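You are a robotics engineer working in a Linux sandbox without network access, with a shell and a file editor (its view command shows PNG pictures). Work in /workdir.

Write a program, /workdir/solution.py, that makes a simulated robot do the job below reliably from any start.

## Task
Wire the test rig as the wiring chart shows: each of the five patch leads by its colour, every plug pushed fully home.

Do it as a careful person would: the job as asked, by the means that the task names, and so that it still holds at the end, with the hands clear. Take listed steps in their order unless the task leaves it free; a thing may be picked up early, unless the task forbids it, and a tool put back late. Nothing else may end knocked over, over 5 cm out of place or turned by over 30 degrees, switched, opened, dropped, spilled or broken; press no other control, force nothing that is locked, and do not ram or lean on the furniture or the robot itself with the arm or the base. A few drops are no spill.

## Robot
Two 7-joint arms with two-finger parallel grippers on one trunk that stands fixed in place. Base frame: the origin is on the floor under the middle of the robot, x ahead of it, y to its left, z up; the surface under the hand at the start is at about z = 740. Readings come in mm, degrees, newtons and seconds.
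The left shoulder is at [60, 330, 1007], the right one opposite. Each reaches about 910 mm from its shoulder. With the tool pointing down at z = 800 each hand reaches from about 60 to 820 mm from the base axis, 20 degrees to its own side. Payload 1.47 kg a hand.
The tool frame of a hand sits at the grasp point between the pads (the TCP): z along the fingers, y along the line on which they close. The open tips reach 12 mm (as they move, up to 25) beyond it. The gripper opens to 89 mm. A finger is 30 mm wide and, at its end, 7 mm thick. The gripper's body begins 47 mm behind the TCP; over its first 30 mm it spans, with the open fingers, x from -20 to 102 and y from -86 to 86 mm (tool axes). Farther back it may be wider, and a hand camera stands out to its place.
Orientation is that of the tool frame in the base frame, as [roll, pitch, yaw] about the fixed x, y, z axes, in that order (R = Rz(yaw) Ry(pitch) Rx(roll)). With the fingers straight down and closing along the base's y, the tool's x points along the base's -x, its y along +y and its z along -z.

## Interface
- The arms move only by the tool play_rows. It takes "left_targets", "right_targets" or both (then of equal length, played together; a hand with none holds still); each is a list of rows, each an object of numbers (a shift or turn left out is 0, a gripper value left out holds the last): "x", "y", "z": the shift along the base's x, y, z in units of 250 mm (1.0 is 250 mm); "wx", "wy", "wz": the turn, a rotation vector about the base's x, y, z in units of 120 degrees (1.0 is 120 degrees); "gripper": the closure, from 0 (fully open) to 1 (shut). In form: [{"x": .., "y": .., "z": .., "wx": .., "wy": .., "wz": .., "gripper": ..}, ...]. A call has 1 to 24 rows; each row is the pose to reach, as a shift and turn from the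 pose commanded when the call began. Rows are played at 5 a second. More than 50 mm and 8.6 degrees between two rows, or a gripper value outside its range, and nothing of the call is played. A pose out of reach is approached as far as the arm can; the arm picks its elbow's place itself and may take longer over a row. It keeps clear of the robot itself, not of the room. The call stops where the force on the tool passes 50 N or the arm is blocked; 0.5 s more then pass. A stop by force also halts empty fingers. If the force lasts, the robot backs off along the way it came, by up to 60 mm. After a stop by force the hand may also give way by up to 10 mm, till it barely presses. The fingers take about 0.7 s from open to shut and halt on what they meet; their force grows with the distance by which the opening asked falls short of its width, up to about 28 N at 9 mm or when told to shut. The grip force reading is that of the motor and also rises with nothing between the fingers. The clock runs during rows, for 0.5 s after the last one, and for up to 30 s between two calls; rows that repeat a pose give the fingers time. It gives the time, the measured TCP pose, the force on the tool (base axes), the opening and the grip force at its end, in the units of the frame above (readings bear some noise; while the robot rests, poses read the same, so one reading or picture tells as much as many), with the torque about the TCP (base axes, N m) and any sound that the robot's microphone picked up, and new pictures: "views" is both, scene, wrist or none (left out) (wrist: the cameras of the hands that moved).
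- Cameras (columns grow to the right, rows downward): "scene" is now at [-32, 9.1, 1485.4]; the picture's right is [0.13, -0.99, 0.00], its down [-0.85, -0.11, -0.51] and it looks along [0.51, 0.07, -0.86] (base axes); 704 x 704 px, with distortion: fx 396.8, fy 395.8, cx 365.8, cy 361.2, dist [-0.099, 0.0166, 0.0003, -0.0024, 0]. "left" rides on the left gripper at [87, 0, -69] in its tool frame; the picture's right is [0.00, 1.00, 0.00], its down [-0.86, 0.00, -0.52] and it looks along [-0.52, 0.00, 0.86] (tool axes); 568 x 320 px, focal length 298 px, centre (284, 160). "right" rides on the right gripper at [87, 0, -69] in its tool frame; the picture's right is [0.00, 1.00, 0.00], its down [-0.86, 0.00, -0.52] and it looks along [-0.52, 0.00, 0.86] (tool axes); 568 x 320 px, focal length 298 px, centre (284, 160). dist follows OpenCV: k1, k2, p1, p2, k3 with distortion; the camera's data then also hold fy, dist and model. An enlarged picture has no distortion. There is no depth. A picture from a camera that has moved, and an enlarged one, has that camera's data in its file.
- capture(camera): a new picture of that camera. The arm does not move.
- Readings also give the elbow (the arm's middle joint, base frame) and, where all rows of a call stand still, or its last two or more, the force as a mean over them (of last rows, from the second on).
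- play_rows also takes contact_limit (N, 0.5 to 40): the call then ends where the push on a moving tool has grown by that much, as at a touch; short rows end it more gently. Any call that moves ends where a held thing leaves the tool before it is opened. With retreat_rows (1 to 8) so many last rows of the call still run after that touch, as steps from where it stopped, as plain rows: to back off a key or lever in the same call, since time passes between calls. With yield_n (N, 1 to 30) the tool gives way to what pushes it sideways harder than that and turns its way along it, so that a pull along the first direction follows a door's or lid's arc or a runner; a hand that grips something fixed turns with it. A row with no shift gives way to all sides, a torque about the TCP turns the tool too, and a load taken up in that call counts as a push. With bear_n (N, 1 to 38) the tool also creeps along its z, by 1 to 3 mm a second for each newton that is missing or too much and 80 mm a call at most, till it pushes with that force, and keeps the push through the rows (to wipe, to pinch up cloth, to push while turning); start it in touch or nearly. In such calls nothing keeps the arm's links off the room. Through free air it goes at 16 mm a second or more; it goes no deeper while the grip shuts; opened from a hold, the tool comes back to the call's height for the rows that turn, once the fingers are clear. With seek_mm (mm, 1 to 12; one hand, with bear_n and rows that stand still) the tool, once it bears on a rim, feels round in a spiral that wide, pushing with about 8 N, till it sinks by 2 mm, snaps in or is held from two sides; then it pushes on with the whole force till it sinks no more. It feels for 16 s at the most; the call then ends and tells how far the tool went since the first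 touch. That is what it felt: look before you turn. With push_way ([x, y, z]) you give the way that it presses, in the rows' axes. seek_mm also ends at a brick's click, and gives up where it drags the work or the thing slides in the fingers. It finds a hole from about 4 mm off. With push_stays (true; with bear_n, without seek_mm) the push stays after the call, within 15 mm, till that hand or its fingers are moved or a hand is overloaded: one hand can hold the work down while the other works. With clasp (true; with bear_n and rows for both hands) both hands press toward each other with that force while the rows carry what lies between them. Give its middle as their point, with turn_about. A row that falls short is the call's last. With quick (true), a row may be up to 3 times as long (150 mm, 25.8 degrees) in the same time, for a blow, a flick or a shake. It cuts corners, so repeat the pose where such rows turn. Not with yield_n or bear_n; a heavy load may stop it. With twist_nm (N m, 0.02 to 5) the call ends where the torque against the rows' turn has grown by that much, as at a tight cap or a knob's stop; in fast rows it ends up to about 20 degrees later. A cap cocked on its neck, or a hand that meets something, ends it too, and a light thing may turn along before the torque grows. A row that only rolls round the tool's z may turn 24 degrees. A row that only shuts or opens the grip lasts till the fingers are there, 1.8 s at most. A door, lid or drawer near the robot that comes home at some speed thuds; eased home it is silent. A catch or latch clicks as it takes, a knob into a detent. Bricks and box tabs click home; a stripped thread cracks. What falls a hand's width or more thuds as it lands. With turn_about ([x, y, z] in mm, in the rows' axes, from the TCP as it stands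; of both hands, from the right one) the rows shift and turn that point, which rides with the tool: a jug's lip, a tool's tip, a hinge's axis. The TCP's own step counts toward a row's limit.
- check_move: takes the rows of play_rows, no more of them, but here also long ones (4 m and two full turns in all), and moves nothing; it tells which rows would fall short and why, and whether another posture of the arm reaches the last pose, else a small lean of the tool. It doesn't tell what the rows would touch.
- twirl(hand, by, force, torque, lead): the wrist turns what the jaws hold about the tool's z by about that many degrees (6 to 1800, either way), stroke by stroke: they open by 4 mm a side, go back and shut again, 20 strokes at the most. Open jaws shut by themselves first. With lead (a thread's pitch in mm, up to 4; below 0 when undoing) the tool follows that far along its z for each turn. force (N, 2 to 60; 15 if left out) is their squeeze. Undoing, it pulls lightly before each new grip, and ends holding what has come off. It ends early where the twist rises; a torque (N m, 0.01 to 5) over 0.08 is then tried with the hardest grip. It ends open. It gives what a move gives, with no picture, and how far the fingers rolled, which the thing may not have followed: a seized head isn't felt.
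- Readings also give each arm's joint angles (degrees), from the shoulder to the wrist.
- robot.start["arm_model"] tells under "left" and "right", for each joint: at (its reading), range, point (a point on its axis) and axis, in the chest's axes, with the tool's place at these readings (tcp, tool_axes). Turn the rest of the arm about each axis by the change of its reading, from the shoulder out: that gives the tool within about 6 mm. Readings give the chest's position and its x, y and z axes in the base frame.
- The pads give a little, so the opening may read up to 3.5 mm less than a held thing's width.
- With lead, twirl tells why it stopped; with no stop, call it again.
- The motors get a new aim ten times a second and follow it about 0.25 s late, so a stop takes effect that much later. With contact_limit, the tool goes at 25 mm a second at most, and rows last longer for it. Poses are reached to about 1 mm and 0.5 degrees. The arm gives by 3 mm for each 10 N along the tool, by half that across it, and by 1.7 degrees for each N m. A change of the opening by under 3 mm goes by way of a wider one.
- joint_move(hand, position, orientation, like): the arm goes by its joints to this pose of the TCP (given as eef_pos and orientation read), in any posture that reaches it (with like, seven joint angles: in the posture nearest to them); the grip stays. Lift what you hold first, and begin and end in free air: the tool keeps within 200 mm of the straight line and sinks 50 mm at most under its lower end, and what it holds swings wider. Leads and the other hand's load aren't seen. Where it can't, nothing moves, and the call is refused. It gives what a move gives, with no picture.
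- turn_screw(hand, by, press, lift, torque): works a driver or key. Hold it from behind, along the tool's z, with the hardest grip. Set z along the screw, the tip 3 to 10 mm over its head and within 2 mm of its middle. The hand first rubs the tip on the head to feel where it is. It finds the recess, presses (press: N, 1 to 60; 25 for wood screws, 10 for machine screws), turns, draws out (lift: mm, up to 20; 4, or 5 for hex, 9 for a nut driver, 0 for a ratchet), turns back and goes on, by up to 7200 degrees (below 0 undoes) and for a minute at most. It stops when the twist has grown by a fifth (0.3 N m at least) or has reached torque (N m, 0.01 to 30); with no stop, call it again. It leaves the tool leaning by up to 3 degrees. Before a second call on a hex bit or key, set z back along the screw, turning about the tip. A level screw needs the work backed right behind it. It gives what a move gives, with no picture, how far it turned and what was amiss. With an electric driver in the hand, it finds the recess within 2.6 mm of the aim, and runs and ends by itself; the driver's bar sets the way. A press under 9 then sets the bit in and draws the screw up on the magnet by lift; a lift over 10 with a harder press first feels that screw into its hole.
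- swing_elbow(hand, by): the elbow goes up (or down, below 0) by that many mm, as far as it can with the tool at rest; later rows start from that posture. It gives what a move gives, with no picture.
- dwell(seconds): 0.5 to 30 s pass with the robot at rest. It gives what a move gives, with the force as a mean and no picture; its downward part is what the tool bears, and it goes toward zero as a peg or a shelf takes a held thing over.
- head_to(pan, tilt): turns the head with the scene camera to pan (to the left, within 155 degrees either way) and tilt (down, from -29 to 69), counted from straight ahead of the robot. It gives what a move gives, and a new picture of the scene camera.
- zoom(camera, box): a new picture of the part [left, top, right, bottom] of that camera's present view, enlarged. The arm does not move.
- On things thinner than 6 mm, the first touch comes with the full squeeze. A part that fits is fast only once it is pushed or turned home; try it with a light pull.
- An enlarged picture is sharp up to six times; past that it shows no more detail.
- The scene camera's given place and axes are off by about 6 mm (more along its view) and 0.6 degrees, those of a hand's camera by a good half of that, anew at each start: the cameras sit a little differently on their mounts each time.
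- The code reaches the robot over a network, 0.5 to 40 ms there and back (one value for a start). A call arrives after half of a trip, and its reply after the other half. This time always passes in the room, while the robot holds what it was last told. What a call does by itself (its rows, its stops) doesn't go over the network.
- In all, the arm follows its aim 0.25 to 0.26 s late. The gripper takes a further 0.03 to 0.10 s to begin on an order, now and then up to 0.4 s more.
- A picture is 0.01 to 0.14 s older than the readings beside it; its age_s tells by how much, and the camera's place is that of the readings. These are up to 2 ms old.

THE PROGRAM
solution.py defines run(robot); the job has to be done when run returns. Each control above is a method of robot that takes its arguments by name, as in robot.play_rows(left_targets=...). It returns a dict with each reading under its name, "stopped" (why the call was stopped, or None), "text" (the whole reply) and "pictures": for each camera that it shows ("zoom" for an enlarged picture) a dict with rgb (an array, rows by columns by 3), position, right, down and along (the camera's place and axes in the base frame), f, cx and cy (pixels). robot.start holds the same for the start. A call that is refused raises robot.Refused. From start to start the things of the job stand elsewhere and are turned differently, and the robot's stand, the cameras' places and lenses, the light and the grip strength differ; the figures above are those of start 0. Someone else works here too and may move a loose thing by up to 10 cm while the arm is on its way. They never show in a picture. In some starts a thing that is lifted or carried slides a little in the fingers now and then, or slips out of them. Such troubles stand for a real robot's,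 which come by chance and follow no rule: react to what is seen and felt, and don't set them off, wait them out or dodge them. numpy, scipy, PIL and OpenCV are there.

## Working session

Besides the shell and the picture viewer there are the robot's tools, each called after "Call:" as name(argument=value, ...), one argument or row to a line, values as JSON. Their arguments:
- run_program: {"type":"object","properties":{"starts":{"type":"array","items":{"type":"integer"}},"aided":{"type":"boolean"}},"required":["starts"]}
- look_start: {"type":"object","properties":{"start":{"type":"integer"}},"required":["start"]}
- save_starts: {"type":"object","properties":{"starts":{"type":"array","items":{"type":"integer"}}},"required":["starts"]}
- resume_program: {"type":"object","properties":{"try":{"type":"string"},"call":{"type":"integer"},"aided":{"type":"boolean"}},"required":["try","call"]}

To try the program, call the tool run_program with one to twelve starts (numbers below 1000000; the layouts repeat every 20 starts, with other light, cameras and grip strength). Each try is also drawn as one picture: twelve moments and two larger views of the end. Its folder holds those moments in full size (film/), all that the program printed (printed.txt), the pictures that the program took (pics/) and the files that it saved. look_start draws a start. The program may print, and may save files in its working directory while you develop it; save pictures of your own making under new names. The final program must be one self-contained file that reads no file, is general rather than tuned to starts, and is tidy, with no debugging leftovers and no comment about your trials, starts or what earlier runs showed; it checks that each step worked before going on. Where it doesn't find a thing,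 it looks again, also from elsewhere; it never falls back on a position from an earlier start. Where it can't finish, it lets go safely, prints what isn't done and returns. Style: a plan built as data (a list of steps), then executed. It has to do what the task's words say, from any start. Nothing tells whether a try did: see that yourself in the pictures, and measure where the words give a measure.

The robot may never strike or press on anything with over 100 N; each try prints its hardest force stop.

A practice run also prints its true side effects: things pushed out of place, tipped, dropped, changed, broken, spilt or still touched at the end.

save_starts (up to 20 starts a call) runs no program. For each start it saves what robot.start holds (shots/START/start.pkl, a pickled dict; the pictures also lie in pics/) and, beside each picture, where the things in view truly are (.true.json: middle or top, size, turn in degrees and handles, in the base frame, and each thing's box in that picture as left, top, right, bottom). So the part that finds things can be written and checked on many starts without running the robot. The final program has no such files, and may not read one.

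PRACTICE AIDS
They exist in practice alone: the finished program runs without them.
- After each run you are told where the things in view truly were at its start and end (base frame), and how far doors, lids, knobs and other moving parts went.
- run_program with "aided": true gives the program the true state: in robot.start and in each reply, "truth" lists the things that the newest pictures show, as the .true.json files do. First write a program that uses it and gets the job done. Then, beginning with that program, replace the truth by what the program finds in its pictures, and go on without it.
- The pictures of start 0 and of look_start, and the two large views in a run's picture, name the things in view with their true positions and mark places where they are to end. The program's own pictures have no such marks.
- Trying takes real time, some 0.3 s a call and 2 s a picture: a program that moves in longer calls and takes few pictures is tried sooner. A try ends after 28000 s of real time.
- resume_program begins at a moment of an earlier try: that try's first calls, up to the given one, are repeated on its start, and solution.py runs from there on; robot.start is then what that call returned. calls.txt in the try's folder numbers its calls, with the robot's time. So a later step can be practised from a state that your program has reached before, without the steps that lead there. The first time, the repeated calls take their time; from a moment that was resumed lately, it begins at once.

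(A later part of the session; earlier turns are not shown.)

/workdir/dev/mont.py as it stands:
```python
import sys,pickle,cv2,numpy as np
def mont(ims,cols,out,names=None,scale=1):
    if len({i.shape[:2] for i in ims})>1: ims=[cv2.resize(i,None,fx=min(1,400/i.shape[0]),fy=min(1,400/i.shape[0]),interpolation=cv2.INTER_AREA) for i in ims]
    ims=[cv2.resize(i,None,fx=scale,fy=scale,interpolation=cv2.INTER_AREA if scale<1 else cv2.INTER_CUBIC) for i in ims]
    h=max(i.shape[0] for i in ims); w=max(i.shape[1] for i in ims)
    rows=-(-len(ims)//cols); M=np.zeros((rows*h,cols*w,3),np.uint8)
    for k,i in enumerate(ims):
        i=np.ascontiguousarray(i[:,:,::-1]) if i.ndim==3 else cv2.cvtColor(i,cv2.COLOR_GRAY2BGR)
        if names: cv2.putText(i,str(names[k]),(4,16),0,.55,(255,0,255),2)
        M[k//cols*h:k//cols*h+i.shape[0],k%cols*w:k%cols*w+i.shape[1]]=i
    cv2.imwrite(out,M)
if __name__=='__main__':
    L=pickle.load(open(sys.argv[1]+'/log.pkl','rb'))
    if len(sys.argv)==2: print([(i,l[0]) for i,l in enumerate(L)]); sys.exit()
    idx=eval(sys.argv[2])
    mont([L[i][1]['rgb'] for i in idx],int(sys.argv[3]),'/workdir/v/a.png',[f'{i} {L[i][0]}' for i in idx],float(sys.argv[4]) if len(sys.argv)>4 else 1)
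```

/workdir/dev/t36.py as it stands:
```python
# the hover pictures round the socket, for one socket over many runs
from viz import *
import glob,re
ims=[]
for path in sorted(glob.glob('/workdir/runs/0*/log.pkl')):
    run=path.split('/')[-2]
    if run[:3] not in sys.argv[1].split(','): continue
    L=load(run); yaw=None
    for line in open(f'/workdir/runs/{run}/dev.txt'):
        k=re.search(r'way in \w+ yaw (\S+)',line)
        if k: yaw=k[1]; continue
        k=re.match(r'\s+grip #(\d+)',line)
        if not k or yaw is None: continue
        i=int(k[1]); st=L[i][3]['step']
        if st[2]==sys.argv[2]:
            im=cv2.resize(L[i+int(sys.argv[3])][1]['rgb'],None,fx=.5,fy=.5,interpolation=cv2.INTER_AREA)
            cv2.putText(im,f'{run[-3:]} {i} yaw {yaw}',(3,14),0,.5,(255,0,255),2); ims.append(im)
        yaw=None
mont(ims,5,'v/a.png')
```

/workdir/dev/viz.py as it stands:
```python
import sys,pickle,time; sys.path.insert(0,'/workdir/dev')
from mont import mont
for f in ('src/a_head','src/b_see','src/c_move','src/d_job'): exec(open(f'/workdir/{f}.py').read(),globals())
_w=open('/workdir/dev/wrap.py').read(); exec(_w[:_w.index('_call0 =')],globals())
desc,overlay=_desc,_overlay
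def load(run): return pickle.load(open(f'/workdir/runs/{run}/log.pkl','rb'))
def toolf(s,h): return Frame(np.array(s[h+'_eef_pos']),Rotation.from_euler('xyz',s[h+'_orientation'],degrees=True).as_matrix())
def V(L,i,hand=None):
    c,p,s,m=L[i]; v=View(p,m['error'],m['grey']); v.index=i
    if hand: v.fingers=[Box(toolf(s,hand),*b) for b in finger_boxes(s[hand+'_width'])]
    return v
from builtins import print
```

```bash
cd /workdir; cat runs/026_start167/dev.txt | cut -c1-230 | head -150
```

```text
0.0 call 0 == park ('left',) cpu 1
2.9 call 2 == park ('right',) cpu 1
5.6 call 4 == find_rig () cpu 1
  rig [411.2 -58.7 740.8] -0.26 {'scene': [-0.0, 4.04, 14.27, -0.15, 0.16, -0.1], 'right': [0.0, 0.0, 0.0, 0.0, 0.0, 0.0], 'left': [0.0, 0.0, 0.0, 0.0, 0.0, 0.0]} [('scene', 12)] {'scene': [195.0, 195.0, 190.0], 'right': [150.0, 1
10.6 call 10 == read_chart () cpu 2
  chart [578. -62. 741.] -4.3 {'SUPPLY +': 'red', 'BRIDGE DC +': 'red', 'SUPPLY EARTH': 'green', 'BRIDGE EARTH': 'green', 'BRIDGE OUT A': 'yellow', 'LOAD 10 OHM': 'yellow', 'BRIDGE OUT B': 'blue', 'LOAD COM': 'blue', 'SUPPLY -': '
10.6 call 12 == calibrate ('left',) cpu 3
  rig [417.3 -65.  740.5] -0.15 {'scene': [3.63, 0.31, 18.38, -0.01, 0.29, -0.17], 'right': [0.0, 0.0, 0.0, 0.0, 0.0, 0.0], 'left': [0.86, 2.65, 2.16, 0.08, 0.28, 0.29]} [('scene', 12), ('left', 5), ('left', 8), ('left', 6), ('lef
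27.5 call 24 == calibrate ('right',) cpu 4
  rig [417.7 -65.4 740.4] -0.11 {'scene': [4.07, 0.11, 18.68, 0.0, 0.29, -0.21], 'right': [-0.2, 2.49, 0.78, -0.16, -0.21, -0.16], 'left': [0.09, 2.79, 2.35, 0.08, 0.36, 0.25]} [('scene', 12), ('left', 5), ('left', 8), ('left', 6)
43.6 call 36 == look_round () cpu 5
  rig now [417.7 -65.4 740.4] -0.11
43.6 call 39 == connect ('yellow', 'LOAD 10 OHM') cpu 6
  stereo #15 yellow [325.0, -364.0, 752.0] true [([337.0, -324.0, 751.0], -111.0, 90), ([323.0, -362.0, 751.0], -111.0, 90)]
     found c[323.5, -362.3, 752.3] psi -21 tilt 90.6 roll 6 [0.84, 0.91] clutter 0.012
     found c[337.2, -324.5, 751.6] psi -21 tilt 88.4 roll 5 [0.81, 0.87] clutter 0.091
  refit #17 c[322.8, -361.9, 752.8] psi -21 tilt 90.7 roll 5 [0.94] true [([323.0, -362.0, 751.0], -111.0, 90)]
  closed right pose [342.0, -369.0, 772.0, -21.0, 0.0, 61.0] nominal [-8.2  0.  25.3] held [-8.9 -0.  24.6] w 13.3 true [([323.0, -362.0, 751.0], -111.0, 90)]
  way in right yaw 15 gate rise 10 cramp 0
  grip #18 c[407.5, -230.5, 841.4] psi 75 tilt 0.2 roll -15 [0.91 0.9 ] true [([408.0, -231.0, 841.0], -105.0, 1)] held [-10.5   0.2  24.9] slant 60.0 anchors [[0.3, -0.1, 0.0], [0.3, -0.6, 0.0]]
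   settled 0 [0.2 0.5 0.4]
    86.2 r n9 [386.8, -224.0, 837.3, -15.1, 0.1, -29.7] F [-3.0, 0.8, 0.5] w 13.2 27.8 q [25, -19, -8, 166, -69, 19, -83] el 1302 stopped in row 8 (right hand): touch
   probe True [ 0.1  0.2 -5.5]
    88.4 r n8 [386.8, -223.7, 826.4, -15.3, 0.2, -30.4] F [-8.83, -2.99, 15.69] w 13.2 28.0 q [23, -16, -6, 165, -77, 18, -76] el 1304 heard: snap
   pressed 20 clearance 1.7 True sunk 10.9 F [-9.9, -3.8, 19.3] T [-0.21, -0.06, -0.14]
   pressed 20 clearance 1.6 True sunk 0.1 F [-9.4, -2.5, 19.1] T [-0.18, -0.12, -0.08]
  after LOAD 10 OHM [ 407.4 -229.4  795.4] [([282.0, -131.0, 756.0], 171.0, 59), ([407.0, -229.0, 807.0], -105.0, 0)]
93.8 call 67 == connect ('yellow', 'BRIDGE OUT A') cpu 10
  stereo #20 yellow [258.0, -119.0, 760.0] true [([282.0, -131.0, 756.0], 171.0, 59), ([407.0, -229.0, 807.0], -105.0, 0)]
     found c[281.4, -131.1, 756.3] psi -26 tilt 56.6 roll 9 [0.83, 0.9] clutter 0.023
  refit #22 c[281.6, -130.8, 756.7] psi -26 tilt 57.9 roll 12 [0.83] true [([282.0, -131.0, 756.0], 171.0, 59)]
  closed right pose [290.0, -132.0, 783.0, -31.0, -8.0, 27.0] nominal [-6.5  0.  24.3] held [-6.3 -0.  24.1] w 13.2 true [([282.0, -130.0, 756.0], 132.0, 62)]
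  way in right yaw 0 gate rise 10 cramp 0
  grip #23 c[438.3, -108.6, 840.5] psi -8 tilt 3.6 roll -8 [0.89 0.9 ] true [([439.0, -109.0, 840.0], 179.0, 4)] held [-6.2  0.1 24.1] slant 56.6 anchors [[0.2, 0.1, -0.0], [0.0, -0.4, -0.0]]
   settled 1 [-0.   0.5  0.4]
    121.3 r n9 [422.1, -110.1, 842.4, 0.0, -0.3, -33.3] F [-1.7, 0.2, 2.0] w 13.2 27.1 q [35, -4, -4, 151, -77, 17, -76] el 1302 stopped in row 6 (right hand): touch
   probe True [ 0.9 -0.5 -0.8]
  grip #25 c[439.5, -108.9, 840.8] psi 50 tilt 0.4 roll 45 [0.92 0.91] true [([440.0, -109.0, 840.0], 180.0, 1)] held [-6.1  0.3 24.3] slant 56.3 anchors [[0.4, -0.2, -0.0], [-0.0, -0.4, 0.0]]
   settled 1 [ 0.1 -0.2  0.1]
   probe False [-0.5  0.1 -6.8]
    130.2 r n8 [420.5, -109.2, 826.9, -0.5, -0.2, -34.5] F [-6.83, -3.55, 16.26] w 12.8 27.8 q [34, -1, -3, 150, -87, 18, -66] el 1300 heard: snap
   pressed 20 clearance 2.2 True sunk 9.4 F [-7.9, -5.1, 20.6] T [-0.13, -0.1, -0.11]
   pressed 20 clearance 2.1 True sunk 0.1 F [-5.5, -3.2, 20.8] T [-0.07, -0.17, -0.05]
  after BRIDGE OUT A [ 439.6 -109.5  795.4] [([440.0, -109.0, 807.0], 179.0, 0), ([407.0, -230.0, 807.0], -105.0, 0)]
135.4 call 99 == connect ('red', 'SUPPLY +') cpu 15
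  stereo #27 red [326.0, 346.0, 752.0] true [([314.0, 384.0, 751.0], -81.0, 90), ([320.0, 345.0, 751.0], -81.0, 90)]
     found c[319.7, 345.0, 752.1] psi 9 tilt 92.2 roll -1 [0.89, 0.9] clutter 0.014
     found c[313.7, 384.5, 752.3] psi 9 tilt 92.4 roll 0 [0.9, 0.84] clutter 0.09
  refit #29 c[320.1, 345.0, 751.7] psi 8 tilt 91.7 roll -3 [0.96] true [([320.0, 345.0, 751.0], -81.0, 90)]
  closed left pose [341.0, 348.0, 771.0, 8.0, -0.0, 62.0] nominal [-8.2  0.  25.3] held [-8.5 -0.  26.4] w 13.2 true [([320.0, 345.0, 752.0], -82.0, 90)]
  way in left yaw 0 gate rise 10 cramp 0
  grip #30 c[407.1, 106.6, 860.0] psi -45 tilt 0.1 roll -30 [0.93 0.86] true [([407.0, 107.0, 859.0], -90.0, 1)] held [-9.1 -0.1 26.3] slant 60.0 anchors [[0.6, -0.1, 0.0], [0.2, 1.2, 0.0]]
   settled 2 [0.2 0.5 0.2]
    181.6 l n9 [385.1, 106.3, 861.2, -0.2, 0.0, -29.6] F [-2.7, 0.6, 0.2] w 13.0 28.0 q [44, -13, -8, 157, -59, 22, -91] el 1304 stopped in row 7 (left hand): touch
   probe True [-0.2 -0.3 -3.6]
    183.8 l n8 [385.4, 106.0, 848.5, 0.1, -0.1, -30.5] F [-7.0, 4.82, 14.33] w 13.2 27.8 q [42, -11, -6, 156, -66, 20, -84] el 1303 heard: snap
   pressed 20 clearance 3.8 True sunk 12.7 F [-7.9, 6.8, 20.0] T [0.2, -0.09, 0.18]
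   pressed 20 clearance 3.7 True sunk 0.1 F [-6.5, 5.4, 21.0] T [0.13, -0.16, 0.09]
  after SUPPLY + [406.  106.6 815.4] [([289.0, 60.0, 761.0], 175.0, 45), ([406.0, 107.0, 829.0], -89.0, 2)]
189.4 call 129 == connect ('red', 'BRIDGE DC +') cpu 21
  stereo #32 red [258.0, -3.0, 760.0] true [([289.0, 60.0, 761.0], 175.0, 45), ([406.0, 107.0, 829.0], -89.0, 2)]
     found c[289.2, 60.3, 760.4] psi 27 tilt 42.7 roll 17 [0.91, 0.95] clutter 0.013
  refit #34 c[289.2, 59.7, 760.7] psi 29 tilt 43.7 roll 24 [0.94] true [([289.0, 60.0, 761.0], 175.0, 45)]
  closed left pose [288.0, 66.0, 787.0, 14.0, -14.0, 12.0] nominal [-6.5  0.  24.3] held [-5.9 -0.  23.6] w 13.0 true [([289.0, 61.0, 761.0], -177.0, 45)]
  way in left yaw 0 gate rise 10 cramp 0
  grip #35 c[440.4, -17.6, 843.9] psi -2 tilt 1.0 roll -2 [0.92 0.99] true [([440.0, -18.0, 843.0], -179.0, 1)] held [-6.3 -0.1 23.1] slant 58.9 anchors [[0.2, 0.3, 0.0], [-0.0, 0.3, 0.0]]
   settled 0 [-0.3 -0.3 -1.2]
   probe False [-0.1 -0.3 -9.1]
    217.2 l n8 [422.3, -17.7, 826.8, 0.2, -0.2, -31.6] F [-4.87, 6.15, 17.01] w 13.0 27.6 q [55, 12, -8, 134, -61, 24, -77] el 1280 heard: snap
   pressed 20 clearance 2.1 True sunk 7.0 F [-6.3, 7.9, 19.9] T [0.25, -0.08, 0.17]
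   pressed 20 clearance 2.0 True sunk 0.1 F [-4.2, 5.4, 20.3] T [0.14, -0.17, 0.12]
  after BRIDGE DC + [439.8 -17.5 795.4] [([440.0, -18.0, 807.0], -179.0, 0), ([406.0, 107.0, 830.0], -101.0, 1)]
222.2 call 152 == connect ('black', 'SUPPLY -') cpu 24
  stereo #37 black [330.0, 269.0, 752.0] true [([325.0, 309.0, 751.0], -81.0, 90), ([331.0, 270.0, 751.0], -81.0, 90)]
     found c[331.3, 269.8, 751.5] psi 8 tilt 90.6 roll -0 [0.89, 0.86] clutter 0.013
     found c[325.5, 309.3, 752.3] psi 9 tilt 93.3 roll -1 [0.79, 0.77] clutter 0.022
  refit #39 c[331.0, 269.9, 751.6] psi 8 tilt 90.5 roll -2 [0.86] true [([331.0, 270.0, 751.0], -81.0, 90)]
    241.6 l n4 [351.3, 272.5, 770.5, 8.3, -0.0, 60.5] F [-0.2, 0.1, 0.8] w 22.6 0.1 q [2, 37, 1, 111, 10, 92, -174] el 1208 stopped in row 4 (left hand): touch
  closed left pose [352.0, 273.0, 771.0, 8.0, -0.0, 61.0] nominal [-8.2  0.  25.3] held [-7.5  0.  24.9] w 12.8 true [([331.0, 270.0, 751.0], -81.0, 90)]
  way in left yaw 0 gate rise 10 cramp 0
  grip #40 c[404.8, 57.7, 864.2] psi 166 tilt 0.6 roll -16 [0.94 0.87] true [([405.0, 58.0, 864.0], -90.0, 0)] held [-8.1  0.1 24.3] slant 60.5 anchors [[0.6, 0.0, -0.0], [0.2, 0.6, 0.0]]
   settled 2 [-0.6  0.3 -0.1]
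   probe False [ 0.2 -0.1 -8.6]
    267.7 l n8 [386.7, 57.9, 847.6, 0.4, 0.3, -30.2] F [-5.89, 7.79, 18.51] w 13.4 28.0 q [-20, -10, 63, 151, -46, 17, -92] el 1301 heard: snap
   pressed 20 clearance 2.9 True sunk 7.3 F [-7.5, 8.5, 22.0] T [0.24, -0.14, 0.15]
   pressed 20 clearance 2.8 True sunk 0.1 F [-5.7, 6.8, 20.9] T [0.21, -0.25, 0.18]
  after SUPPLY - [405.9  58.6 815.4] [([301.0, -22.0, 758.0], 157.0, 52), ([406.0, 58.0, 827.0], -90.0, 1)]
273.3 call 179 == connect ('black', 'BRIDGE DC -') cpu 31
273.3 call 179 == park ('left',) cpu 31
  stereo #42 black [258.0, -51.0, 760.0] true [([301.0, -22.0, 758.0], 157.0, 52), ([406.0, 58.0, 827.0], -90.0, 1)]
  stereo #42 shiny black [258.0, -51.0, 760.0] true [([301.0, -22.0, 758.0], 157.0, 52), ([406.0, 58.0, 827.0], -90.0, 1)]
283.8 call 187 == look_round () cpu 39
  rig now [417.7 -65.4 740.4] -0.11
  stereo #47 black [304.0, -22.0, 752.0] true [([301.0, -22.0, 758.0], 157.0, 52), ([406.0, 58.0, 827.0], -90.0, 1)]
  stereo #47 shiny black [304.0, -22.0, 752.0] true [([301.0, -22.0, 758.0], 157.0, 52), ([406.0, 58.0, 827.0], -90.0, 1)]
304.2 call 198 == park ('left',) cpu 49
   cannot reach right [116.0, -377.0, 990.0, 0.0, 0.0, 10.0]
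  stereo #49 black [174.0, -83.0, 752.0] true [([301.0, -22.0, 758.0], 157.0, 52), ([406.0, 58.0, 827.0], -90.0, 1)]
  stereo #49 shiny black [174.0, -83.0, 752.0] true [([301.0, -22.0, 758.0], 157.0, 52), ([406.0, 58.0, 827.0], -90.0, 1)]
     found c[298.8, -22.2, 753.6] psi 27 tilt 57.6 roll 20 [0.63, 0.66] clutter 0.017
327.4 call 207 == park ('left',) cpu 53
   cannot reach left [118.0, 382.0, 990.0, 0.0, 0.0, 10.0]
  stereo #51 black [268.0, -65.0, 752.0] true [([301.0, -22.0, 758.0], 157.0, 52), ([406.0, 58.0, 827.0], -90.0, 1)]
  stereo #51 shiny black [268.0, -65.0, 752.0] true [([301.0, -22.0, 758.0], 157.0, 52), ([406.0, 58.0, 827.0], -90.0, 1)]
  stereo #53 black [268.0, 235.0, 752.0] true [([301.0, -22.0, 758.0], 157.0, 52), ([406.0, 58.0, 827.0], -90.0, 1)]
  stereo #53 shiny black [268.0, 235.0, 752.0] true [([301.0, -22.0, 758.0], 157.0, 52), ([406.0, 58.0, 827.0], -90.0, 1)]
  stereo #55 black [267.0, -365.0, 752.0] true [([301.0, -22.0, 758.0], 157.0, 52), ([406.0, 58.0, 827.0], -90.0, 1)]
  stereo #55 shiny black [267.0, -365.0, 752.0] true [([301.0, -22.0, 758.0], 157.0, 52), ([406.0, 58.0, 827.0], -90.0, 1)]
   cannot reach left [393.0, -115.0, 990.0, 0.0, 0.0, 10.0]
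  stereo #57 black [448.0, 235.0, 752.0] true [([301.0, -22.0, 758.0], 157.0, 52), ([406.0, 58.0, 827.0], -90.0, 1)]
  stereo #57 shiny black [448.0, 235.0, 752.0] true [([301.0, -22.0, 758.0], 157.0, 52), ([406.0, 58.0, 827.0], -90.0, 1)]
390.4 call 235 == park ('left',) cpu 83
  stereo #59 black [447.0, -365.0, 752.0] true [([301.0, -22.0, 758.0], 157.0, 52), ([406.0, 58.0, 827.0], -90.0, 1)]
  stereo #59 shiny black [447.0, -365.0, 752.0] true [([301.0, -22.0, 758.0], 157.0, 52), ([406.0, 58.0, 827.0], -90.0, 1)]
  refit #61 c[301.2, -22.3, 754.0] psi 23 tilt 55.7 roll 20 [0.87] true [([301.0, -22.0, 758.0], 157.0, 52)]
  closed left pose [306.0, -14.0, 780.0, 12.0, -16.0, 24.0] nominal [-6.5  0.  24.3] held [-6.1  0.  23.6] w 13.1 true [([298.0, -22.0, 760.0], 171.0, 54)]
  way in left yaw 0 gate rise 10 cramp 0
  grip #62 c[397.8, -16.7, 842.9] psi 179 tilt 1.8 roll -2 [0.96 0.82] true [([398.0, -17.0, 842.0], 179.0, 2)] held [-1.5  0.1 18.7] slant 61.7 anchors [[0.4, 0.1, -0.0], [-0.1, 0.0, -0.0]]
   settled 2 [-0.4  0.2 -0. ]
   probe False [-0.5 -0.  -6.9]
    440.1 l n8 [394.0, -17.4, 826.2, -0.2, -0.2, -28.6] F [-2.14, 3.37, 16.02] w 13.1 28.0 q [109, 16, -59, 140, -32, 16, -97] el 1285 heard: snap
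   pressed 20 clearance 1.5 True sunk 9.0 F [-2.9, 3.3, 19.5] T [0.18, 0.01, 0.02]
   pressed 20 clearance 1.5 True sunk 0.0 F [-3.0, 4.7, 19.8] T [0.19, 0.0, 0.05]
  after BRIDGE DC - [404.8 -17.4 795.4] [([404.0, -17.0, 807.0], 179.0, 1), ([406.0, 58.0, 827.0], -90.0, 0)]
445.4 call 265 == connect ('blue', 'LOAD COM') cpu 88
445.4 call 265 == park ('left',) cpu 89
  stereo #64 blue [312.0, -397.0, 752.0] true [([310.0, -395.0, 751.0], -111.0, 90), ([296.0, -433.0, 751.0], -111.0, 90)]
     found c[310.3, -395.7, 751.6] psi -21 tilt 89.7 roll -0 [0.91, 0.88] clutter 0.014
     found c[296.0, -433.3, 752.8] psi -21 tilt 92.2 roll -1 [0.89, 0.89] clutter 0.011
  refit #66 c[296.2, -433.0, 753.3] psi -21 tilt 92.2 roll 0 [0.91] true [([296.0, -433.0, 751.0], -111.0, 90)]
  closed right pose [316.0, -441.0, 772.0, -21.0, 0.0, 62.0] nominal [-8.2  0.  25.3] held [-8.2 -0.  24.9] w 12.8 true [([296.0, -433.0, 752.0], -111.0, 90)]
  way in right yaw 15 gate rise 10 cramp 0
  grip #67 c[370.3, -176.7, 840.6] psi 176 tilt 1.7 roll 11 [0.94 0.95] true [([370.0, -177.0, 840.0], -105.0, 2)] held [-9.3  0.2 25.5] slant 61.7 anchors [[-0.3, -0.1, 0.0], [0.5, -0.3, 0.0]]
   settled 0 [-0.1 -0.4 -0.2]
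   probe False [-0.3  0.5 -7.1]
    496.0 r n8 [349.3, -171.7, 828.2, -15.2, 0.1, -28.9] F [-3.78, -3.21, 17.15] w 12.9 27.3 q [20, -19, 14, 167, -55, 21, -80] el 1298 heard: snap
   pressed 20 clearance 3.5 True sunk 9.1 F [-4.7, -4.3, 19.8] T [-0.19, -0.17, -0.11]
   pressed 20 clearance 3.5 True sunk 0.0 F [-4.1, -3.7, 18.9] T [-0.2, -0.15, -0.1]
  after LOAD COM [ 369.5 -177.3  795.4] [([289.0, -95.0, 758.0], -135.0, 53), ([369.0, -177.0, 807.0], -105.0, 1)]
501.2 call 295 == connect ('blue', 'BRIDGE OUT B') cpu 93
  stereo #69 blue [258.0, -67.0, 760.0] true [([289.0, -95.0, 758.0], -135.0, 53), ([369.0, -177.0, 807.0], -105.0, 1)]
     found c[289.4, -95.6, 758.3] psi -12 tilt 54.2 roll -44 [0.92, 0.92] clutter 0.023
  refit #71 c[289.2, -95.5, 758.4] psi -11 tilt 53.9 roll -43 [0.98] true [([289.0, -95.0, 758.0], -135.0, 53)]
  closed right pose [293.0, -110.0, 783.0, 15.0, 31.0, 1.0] nominal [-2.5  0.  26.5] held [-0.6  0.  27.1] w 13.2 true [([289.0, -96.0, 758.0], -138.0, 53)]
  way in right yaw 15 gate rise 10 cramp 0
  grip #72 c[384.4, -111.6, 839.4] psi 173 tilt 2.0 roll 9 [0.95 0.98] true [([385.0, -112.0, 839.0], 165.0, 1)] held [-0.8 -0.  26.9] slant 47.1 anchors [[-0.2, -0.0, 0.0], [0.2, -0.3, -0.0]]
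   settled 4 [ 0.3  0.3 -0.3]
    533.0 r n9 [369.8, -104.8, 842.2, -14.9, -0.6, -42.7] F [-2.3, -1.2, -0.2] w 13.2 28.2 q [65, -7, -14, 155, -76, 42, -50] el 1304 stopped in row 7 (right hand): touch
   probe True [ 0.2 -0.6 -3.5]
    535.1 r n8 [369.5, -103.8, 829.6, -15.4, -0.6, -43.5] F [-6.51, -4.6, 14.35] w 13.2 27.7 q [65, -4, -13, 154, -79, 41, -46] el 1302 heard: snap
```

View /workdir/runs/026_start167/film.png

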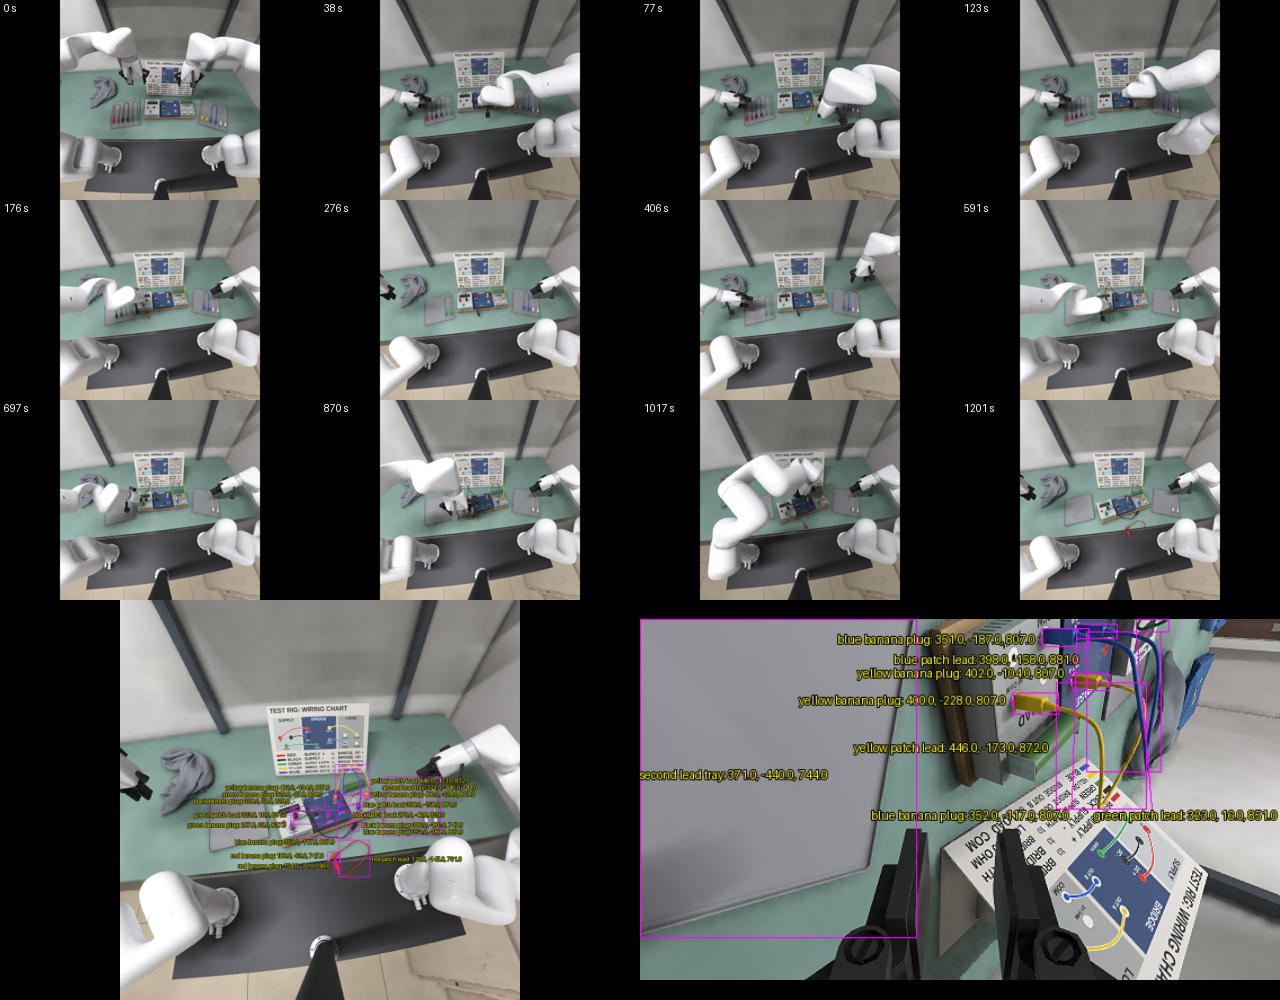

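```bash
cd /workdir; cat runs/026_start167/dev.txt | cut -c1-260 | sed -n '170,330p'; for s in 156 153 140 102 121 167 126 161; do grep -h -A8 "connect ('red', 'SUPPLY +')" runs/026_start$s/dev.txt | grep "way in" | head -1; done; python3 dev/t36.py 026 "SUPPLY +" 0
```

```text
  stereo #79 green [258.0, -27.0, 760.0] true [([370.0, 83.0, 827.0], -90.0, 0), ([300.0, -73.0, 753.0], 112.0, 64)]
     found c[300.2, -72.4, 752.6] psi 62 tilt 67.7 roll -22 [0.9, 0.74] clutter 0.017
  refit #81 c[300.9, -71.8, 752.5] psi 65 tilt 66.8 roll -26 [0.92] true [([300.0, -73.0, 753.0], 112.0, 64)]
  closed left pose [306.0, -62.0, 779.0, 65.0, -0.0, 29.0] nominal [-4.5  0.  25.9] held [-3.8 -0.  25.2] w 13.3 true [([299.0, -73.0, 754.0], 65.0, 64)]
  way in left yaw 0 gate rise 10 cramp 0
  grip #82 c[369.5, -52.3, 841.6] psi 178 tilt 2.1 roll -2 [0.93 0.82] true [([369.0, -52.0, 841.0], 0.0, 3)] held [-2.  -0.3 24.5] slant 54.1 anchors [[0.3, -0.1, 0.0], [0.0, 0.1, 0.0]]
   settled 3 [ 0.   0.1 -1. ]
   probe False [-0.1 -0.6 -8.1]
    633.8 l n8 [353.4, -53.5, 828.9, 0.3, -0.2, -36.2] F [-3.69, 4.43, 16.71] w 12.8 27.7 q [84, 11, -24, 136, -62, 30, -64] el 1283 heard: snap
   pressed 20 clearance 4.3 True sunk 8.0 F [-4.4, 5.2, 20.5] T [0.21, -0.07, 0.09]
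   pressed 20 clearance 4.2 True sunk 0.1 F [-2.5, 4.3, 19.1] T [0.17, -0.07, 0.09]
  after BRIDGE EARTH [369.7 -53.3 795.4] [([370.0, 83.0, 827.0], -90.0, 0), ([369.0, -54.0, 807.0], 1.0, 1)]
639.0 call 379 == inspect () cpu 112
  rig now [417.7 -65.4 740.4] -0.11
  standing #85 yellow ([0.0, -0.0, 0.1], [0.0, 0.45, 0.9, 0.95])
  standing #85 yellow ([-0.1, -0.0, 0.1], [0.0, 0.33, 0.82, 0.94])
  standing #85 red ([0.2, 0.1, 2.8], [0.89, 0.92, 0.0, 0.39])
643.8 call 386 == examine ('SUPPLY +',) cpu 115
  standing #89 red ([0.1, 0.0, 2.7], [0.65, 0.95])
  standing #85 red ([-0.2, 0.3, 0.4], [0.92, 0.12, 0.0, 0.65])
  standing #85 black ([0.1, 0.0, -0.1], [0.33, 0.82, 0.0, 0.54])
  standing #85 black ([-0.0, 0.1, 0.0], [0.95, 0.37, 0.0, 0.52])
  standing #85 blue ([-0.1, 0.1, 0.3], [0.0, 0.89, 0.87, 0.78])
  standing #85 blue ([0.1, 0.2, 0.2], [0.0, 0.48, 0.84, 0.66])
  standing #85 green ([-0.0, 0.1, 0.9], [0.85, 0.92, 0.0, 0.82])
  standing #85 green ([-0.4, 0.1, 1.1], [0.98, 0.89, 0.98, 0.81])
653.0 call 392 == park ('left',) cpu 119
664.9 call 395 == connect ('red', 'SUPPLY +') cpu 119
664.9 call 395 == examine ('SUPPLY +',) cpu 119
  standing #91 red ([0.0, 0.0, 2.7], [0.74, 0.95])
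670.5 call 401 == draw_out ['left', 'SUPPLY +'] cpu 120
  refit #93 c[408.6, 107.0, 826.8] psi 158 tilt 1.9 roll -10 [0.77] true [([406.0, 106.0, 830.0], -102.0, 0)]
  closed left pose [425.0, 103.0, 848.0, 167.0, 0.0, -28.0] nominal [-6.5  0.  24.3] held [-6.7 -0.  22.8] w 13.1 true [([406.0, 107.0, 829.0], -102.0, 1)]
    687.5 l n7 [424.9, 103.8, 871.6, 167.0, 0.4, -28.0] F [-0.1, -0.4, 1.1] w 13.1 27.5 q [54, 23, -30, 106, 17, 83, 4] el 1262 heard: pop
  way in left yaw -30 gate rise 70 cramp 0
  grip #94 c[410.3, 105.5, 865.3] psi 148 tilt 13.8 roll -1 [0.94 0.36] true [([411.0, 105.0, 865.0], 61.0, 1)] held [-9.2  0.1 20.5] slant 74.1 anchors [[0.4, 0.2, 0.0], [0.0, 0.0, 0.0]]
   settled 2 [-0.3 -0.3 -0. ]
    703.2 l n9 [391.9, 113.1, 863.7, -30.0, 0.2, -15.9] F [0.0, -0.2, 0.3] w 13.1 28.0 q [65, -15, -35, 155, -23, 24, -160] el 1300 stopped in row 4 (left hand): touch
   probe True [-1.5 -0.7  0.1]
  grip #96 c[406.8, 104.9, 861.5] psi -32 tilt 11.6 roll -2 [0.95 0.63] true [([407.0, 105.0, 861.0], 61.0, 13)] held [-10.6   0.3  21.7] slant 62.5 anchors [[0.5, 0.1, -0.0], [0.0, 0.0, 0.0]]
   settled 2 [-0.4  0.1 -0. ]
   probe False [ 0.6 -0.2 -6.9]
    713.6 l n8 [389.3, 115.9, 844.2, -30.1, 0.0, -28.5] F [-5.72, 3.99, 16.87] w 13.1 27.9 q [40, -10, -18, 162, -54, -2, -134] el 1303 heard: snap
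   pressed 20 clearance -0.5 True sunk 9.5 F [-6.4, 5.6, 19.7] T [-0.06, -0.11, 0.04]
   pressed 20 clearance 5.8 True sunk 0.7 F [-7.8, 4.8, 21.5] T [-0.05, -0.12, 0.0]
   pressed 22 clearance 5.7 True sunk 0.1 F [-5.1, 4.2, 20.3] T [-0.13, -0.25, 0.02]
  after SUPPLY + [406.  106.6 815.4] [([440.0, -17.0, 807.0], -177.0, 1), ([405.0, 107.0, 827.0], 60.0, 3)]
725.1 call 437 == inspect () cpu 125
    729.5 l n19 [357.2, 304.8, 912.5, -0.3, -50.3, 0.2] F [0.2, 0.2, -0.6] w 23.9 0.0 q [57, -84, -82, 150, -32, 68, -163] el 1050 heard: pop
  rig now [394.7 -61.4 740.4] 6.89
  standing #99 yellow ([-0.7, 0.4, 0.1], [0.0, 0.45, 0.85, 0.92])
  standing #99 yellow ([-0.3, 0.4, 0.1], [0.99, 0.4, 0.81, 0.91])
  standing #99 red ([-0.5, 0.7, 0.2], [0.32, 0.62, 0.0, 0.69])
  standing #99 black ([-0.3, 0.4, -0.4], [0.83, 0.59, 0.0, 0.22])
  standing #99 black ([-0.3, 0.3, -0.1], [0.8, 0.31, 0.0, 0.66])
  standing #99 blue ([-0.5, 0.6, 0.1], [0.0, 0.53, 0.74, 0.81])
  standing #99 blue ([-0.5, 0.6, 0.1], [0.0, 0.64, 0.92, 0.41])
  standing #99 green ([-0.2, 0.6, -0.0], [0.86, 0.92, 0.0, 0.96])
  standing #99 green ([-0.3, 0.7, 0.8], [0.97, 0.83, 0.98, 0.9])
  standing #99 red None
730.5 call 444 == examine ('SUPPLY +',) cpu 135
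  standing #103 red None
750.6 call 452 == connect ('red', 'SUPPLY +') cpu 136
750.6 call 452 == examine ('SUPPLY +',) cpu 136
  standing #105 red None
  stereo #107 red [456.0, 123.0, 752.0] true [([410.0, -10.0, 807.0], -169.0, 1), ([383.0, 195.0, 756.0], 9.0, 86)]
     found c[382.6, 195.1, 756.8] psi -62 tilt 90.4 roll -11 [0.94, 0.85] clutter 0.025
     found c[409.8, -9.9, 805.6] psi -58 tilt 9.5 roll 32 [0.68, 0.79] clutter 0.044
  refit #109 c[382.6, 194.8, 757.2] psi -64 tilt 88.7 roll -13 [0.92] true [([383.0, 195.0, 756.0], 9.0, 86)]
  closed left pose [385.0, 189.0, 776.0, -64.0, 0.0, -1.0] nominal [ 3.8  0.  19. ] held [ 3.6 -0.  18.4] w 13.3 true [([383.0, 195.0, 756.0], -89.0, 85)]
  after SUPPLY + [362.1 107.9 815.4] [([410.0, -10.0, 807.0], -169.0, 1), ([383.0, 195.0, 756.0], -89.0, 85)]
connect red SUPPLY +: the red plug has to be laid down afresh
786.0 call 472 == recover () cpu 150
786.0 call 472 == put_down ('left',) cpu 150
    797.9 l n14 [198.8, -23.8, 767.4, -0.1, -0.1, 10.0] F [0.9, 1.1, 1.5] w 13.3 28.0 q [163, -48, -103, 140, -54, 49, -78] el 1196 stopped in row 14 (left hand): touch
803.2 call 479 == park ('left',) cpu 150
808.2 call 481 == connect ('red', 'SUPPLY +') cpu 150
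808.2 call 481 == examine ('SUPPLY +',) cpu 150
  standing #110 red None
813.4 call 487 == look_round () cpu 151
  rig now [394.7 -61.4 740.4] 6.89
  stereo #115 red [257.0, 11.0, 752.0] true [([410.0, -11.0, 807.0], -169.0, 1), ([257.0, 8.0, 748.0], 142.0, 90)]
     found c[256.1, 9.1, 751.3] psi 52 tilt 90.5 roll 16 [0.95, 0.93] clutter 0.023
  refit #117 c[257.1, 9.7, 751.4] psi 52 tilt 90.1 roll 16 [0.83] true [([257.0, 8.0, 748.0], 142.0, 90)]
  closed left pose [262.0, 22.0, 775.0, 52.0, -10.0, 15.0] nominal [ 3.2  0.  25.8] held [ 3.  -0.  25.5] w 13.2 true [([257.0, 9.0, 748.0], 142.0, 90)]
  after SUPPLY + [362.1 107.9 815.4] [([410.0, -11.0, 807.0], -169.0, 1), ([257.0, 9.0, 748.0], 142.0, 90)]
connect red SUPPLY +: the red plug has to be laid down afresh
836.5 call 506 == recover () cpu 154
836.5 call 506 == put_down ('left',) cpu 154
    846.8 l n14 [197.9, -22.2, 775.6, 0.1, 0.0, 10.0] F [0.7, 0.5, 1.3] w 13.2 27.9 q [91, 8, -25, 144, 22, 35, -133] el 1290 stopped in row 13 (left hand): touch
851.5 call 513 == park ('left',) cpu 154
855.6 call 515 == connect ('red', 'SUPPLY +') cpu 154
855.6 call 515 == examine ('SUPPLY +',) cpu 154
  standing #118 red None
861.2 call 521 == look_round () cpu 155
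  rig now [394.7 -61.4 740.4] 6.89
  stereo #123 red [275.0, -2.0, 752.0] true [([410.0, -11.0, 807.0], -168.0, 1), ([275.0, -3.0, 748.0], 157.0, 90)]
     found c[274.1, -2.9, 752.5] psi 66 tilt 92.6 roll 19 [0.92, 0.95] clutter 0.02
  refit #125 c[274.5, -3.9, 752.6] psi 67 tilt 91.5 roll 21 [0.86] true [([275.0, -3.0, 748.0], 157.0, 90)]
  closed left pose [274.0, 4.0, 773.0, 67.0, -10.0, 2.0] nominal [ 3.8  0.  21. ] held [ 3.2  0.  21.8] w 13.4 true [([278.0, -4.0, 748.0], 157.0, 89)]
  after SUPPLY + [362.1 107.9 815.4] [([410.0, -11.0, 807.0], -168.0, 1), ([278.0, -4.0, 748.0], 157.0, 89)]
connect red SUPPLY +: the red plug has to be laid down afresh
887.1 call 539 == recover () cpu 160
887.1 call 539 == put_down ('left',) cpu 160
    896.8 l n14 [198.5, -24.1, 774.3, -0.4, -0.1, 9.8] F [0.7, 0.1, 0.4] w 13.4 28.2 q [92, 9, -26, 143, 23, 35, -134] el 1290 stopped in row 13 (left hand): touch
901.6 call 546 == park ('left',) cpu 160
905.7 call 548 == connect ('red', 'SUPPLY +') cpu 160
905.7 call 548 == examine ('SUPPLY +',) cpu 160
  standing #126 red None
910.9 call 554 == look_round () cpu 161
  rig now [394.7 -61.4 740.4] 6.89
  stereo #131 red [274.0, 11.0, 752.0] true [([410.0, -11.0, 807.0], -168.0, 1), ([274.0, 6.0, 748.0], 157.0, 90)]
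     found c[273.8, 6.6, 750.4] psi 67 tilt 88.5 roll 14 [0.92, 0.93] clutter 0.021
  refit #133 c[273.7, 6.0, 750.5] psi 67 tilt 87.3 roll 19 [0.81] true [([274.0, 6.0, 748.0], 157.0, 90)]
  closed left pose [273.0, 13.0, 771.0, 67.0, -10.0, -3.0] nominal [ 3.8  0.  21. ] held [ 2.9  0.  21.5] w 12.8 true [([276.0, 5.0, 748.0], 157.0, 90)]
  after SUPPLY + [362.1 107.9 815.4] [([410.0, -11.0, 807.0], -168.0, 1), ([276.0, 5.0, 748.0], 157.0, 90)]
connect red SUPPLY +: the red plug has to be laid down afresh
936.6 call 573 == recover () cpu 166
936.6 call 573 == put_down ('left',) cpu 166
    946.7 l n15 [199.4, -25.3, 773.4, 0.1, -0.0, 9.7] F [0.5, 0.5, 0.5] w 12.8 27.8 q [90, 9, -24, 143, 23, 35, -133] el 1285 stopped in row 15 (left hand): touch
951.9 call 580 == park ('left',) cpu 166
956.0 call 582 == connect ('red', 'SUPPLY +') cpu 166
956.0 call 582 == examine ('SUPPLY +',) cpu 166
  standing #134 red None
961.2 call 588 == look_round () cpu 167
  rig now [394.7 -61.4 740.4] 6.89
  stereo #139 red [270.0, 8.0, 752.0] true [([410.0, -11.0, 807.0], -168.0, 1), ([271.0, 7.0, 748.0], 154.0, 90)]
     found c[270.6, 7.2, 750.1] psi 63 tilt 94.6 roll 12 [0.9, 0.96] clutter 0.019
973.2 call 599 == examine ('BRIDGE DC +',) cpu 174
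  standing #141 red ([-0.1, 0.6, 0.9], [0.88, 0.55])
984.1 call 605 == draw_out ['left', 'BRIDGE DC +'] cpu 174
  refit #143 c[410.6, -10.2, 807.9] psi 151 tilt 0.2 roll 34 [0.36] true [([410.0, -11.0, 807.0], -168.0, 1)]
  closed left pose [393.0, -14.0, 829.0, 12.0, -0.0, -30.0] nominal [-6.5  0.  24.3] held [-6.2 -0.  24.9] w 13.0 true [([410.0, -10.0, 807.0], -169.0, 1)]
    995.8 l n7 [394.2, -13.9, 852.0, 12.5, -0.1, -30.4] F [-0.4, -0.1, -0.2] w 13.0 28.7 q [77, 8, -23, 134, -46, 35, -76] el 1289 heard: pop, pop
  way in left yaw 90 gate rise 70 cramp 0
  grip #144 c[411.5, -11.8, 841.1] psi -82 tilt 46.2 roll 1 [0.66 0.42] true [([412.0, -13.0, 841.0], -84.0, 1)] held [-4.8  0.  25.7] slant 106.3 anchors [[0.0, 0.0, 0.0], [0.0, 0.0, 0.0]]
  after SUPPLY + [362.1 107.9 815.4] [([412.0, -13.0, 841.0], -84.0, 1), ([198.0, -65.0, 749.0], 110.0, 90)]
connect red SUPPLY +: the red plug has slid too far in the fingers
1016.6 call 622 == recover () cpu 177
1016.6 call 622 == put_down ('left',) cpu 177
    1026.8 l n15 [203.7, -58.7, 794.8, -0.3, 0.1, 9.9] F [0.4, 0.6, 1.6] w 12.6 27.9 q [94, 11, -28, 136, 22, 40, -131] el 1286 stopped in row 9 (left hand): touch
1031.6 call 629 == park ('left',) cpu 177
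1036.8 call 631 == connect ('red', 'SUPPLY +') cpu 177
1036.8 call 631 == examine ('SUPPLY +',) cpu 177
  standing #146 red None
  stereo #148 red [243.0, -142.0, 760.0] true [([196.0, -70.0, 767.0], -179.0, 43), ([197.0, -69.0, 746.0], 164.0, 90)]
1047.5 call 643 == look_round () cpu 196
  rig now [370.7 -66.4 740.4] 14.39
  stereo #153 red [200.0, -61.0, 752.0] true [([196.0, -70.0, 766.0], -178.0, 45), ([198.0, -69.0, 746.0], 174.0, 90)]
     found c[194.9, -70.3, 766.1] psi -88 tilt 41.6 roll 6 [0.62, 0.65] clutter 0.079
  stereo #155 red [273.0, -13.0, 752.0] true [([196.0, -70.0, 766.0], -178.0, 46), ([198.0, -69.0, 746.0], 174.0, 90)]
     found c[195.5, -69.1, 767.5] psi -90 tilt 33.8 roll -4 [0.73, 0.76] clutter 0.082
     found c[197.5, -68.8, 747.4] psi 56 tilt 91.2 roll 3 [0.73, 0.69] clutter 0.065
   cannot reach left [178.0, -81.0, 785.0, -0.0, 34.0, -30.0]
   cannot reach left [178.0, -83.0, 783.0, 12.0, 33.0, -37.0]
   cannot reach left [176.0, -81.0, 785.0, -0.0, 34.0, -30.0]
   cannot reach left [176.0, -84.0, 783.0, 12.0, 33.0, -37.0]
   cannot reach right [195.0, -66.0, 795.0, -90.0, 0.0, 4.0]
   cannot reach right [192.0, -66.0, 795.0, -82.0, 6.0, 3.0]
   cannot reach right [195.0, -64.0, 796.0, -90.0, 0.0, 4.0]
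   cannot reach right [178.0, -81.0, 785.0, -0.0, 34.0, -30.0]
  way in left yaw 0 gate rise 10 cramp 0
  way in left yaw 0 gate rise 10 cramp 0
  way in left yaw 0 gate rise 10 cramp 0
  way in left yaw 30 gate rise 10 cramp 0
  way in left yaw 0 gate rise 10 cramp 0
  way in left yaw 0 gate rise 10 cramp 0
  way in left yaw 0 gate rise 10 cramp 0
  way in left yaw 0 gate rise 10 cramp 0
```

View /workdir/v/a.png

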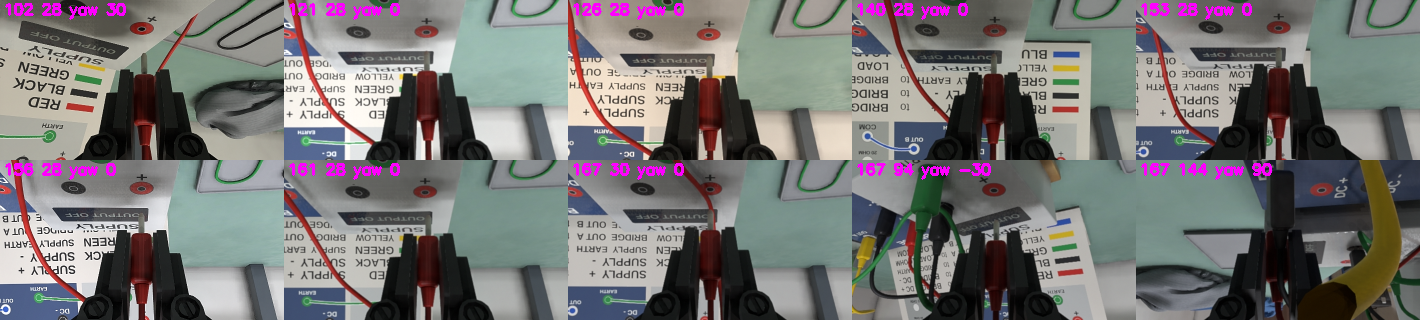

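```bash
cd /workdir; python3 dev/mont.py runs/026_start167 "[30,31,32,33,89,90,94,95,96,97]" 3 0.8; ls runs/026_start167/film; grep -n "" runs/026_start167/calls.txt | sed -n '108,130p' | cut -c1-200
```

```text
00_0s.png
01_38s.png
02_77s.png
03_123s.png
04_176s.png
05_276s.png
06_406s.png
07_591s.png
08_697s.png
09_870s.png
10_1017s.png
11_1201s.png
108:108 135.4 s play_rows
109:109 139.7 s play_rows
110:110 139.8 s check_move
111:111 142.3 s play_rows
112:112 143.3 s dwell
113:113 143.3 s zoom
114:114 144.5 s play_rows
115:115 145.5 s dwell
116:116 145.6 s zoom
117:117 149.1 s check_move
118:118 152.2 s play_rows
119:119 153.3 s dwell
120:120 153.3 s zoom
121:121 153.6 s check_move
122:122 154.9 s play_rows
123:123 155.7 s play_rows
124:124 156.4 s play_rows
125:125 157.7 s play_rows
126:126 158.9 s play_rows
127:127 158.9 s check_move
128:128 163.9 s play_rows
129:129 167.4 s play_rows
130:130 171.2 s play_rows
```

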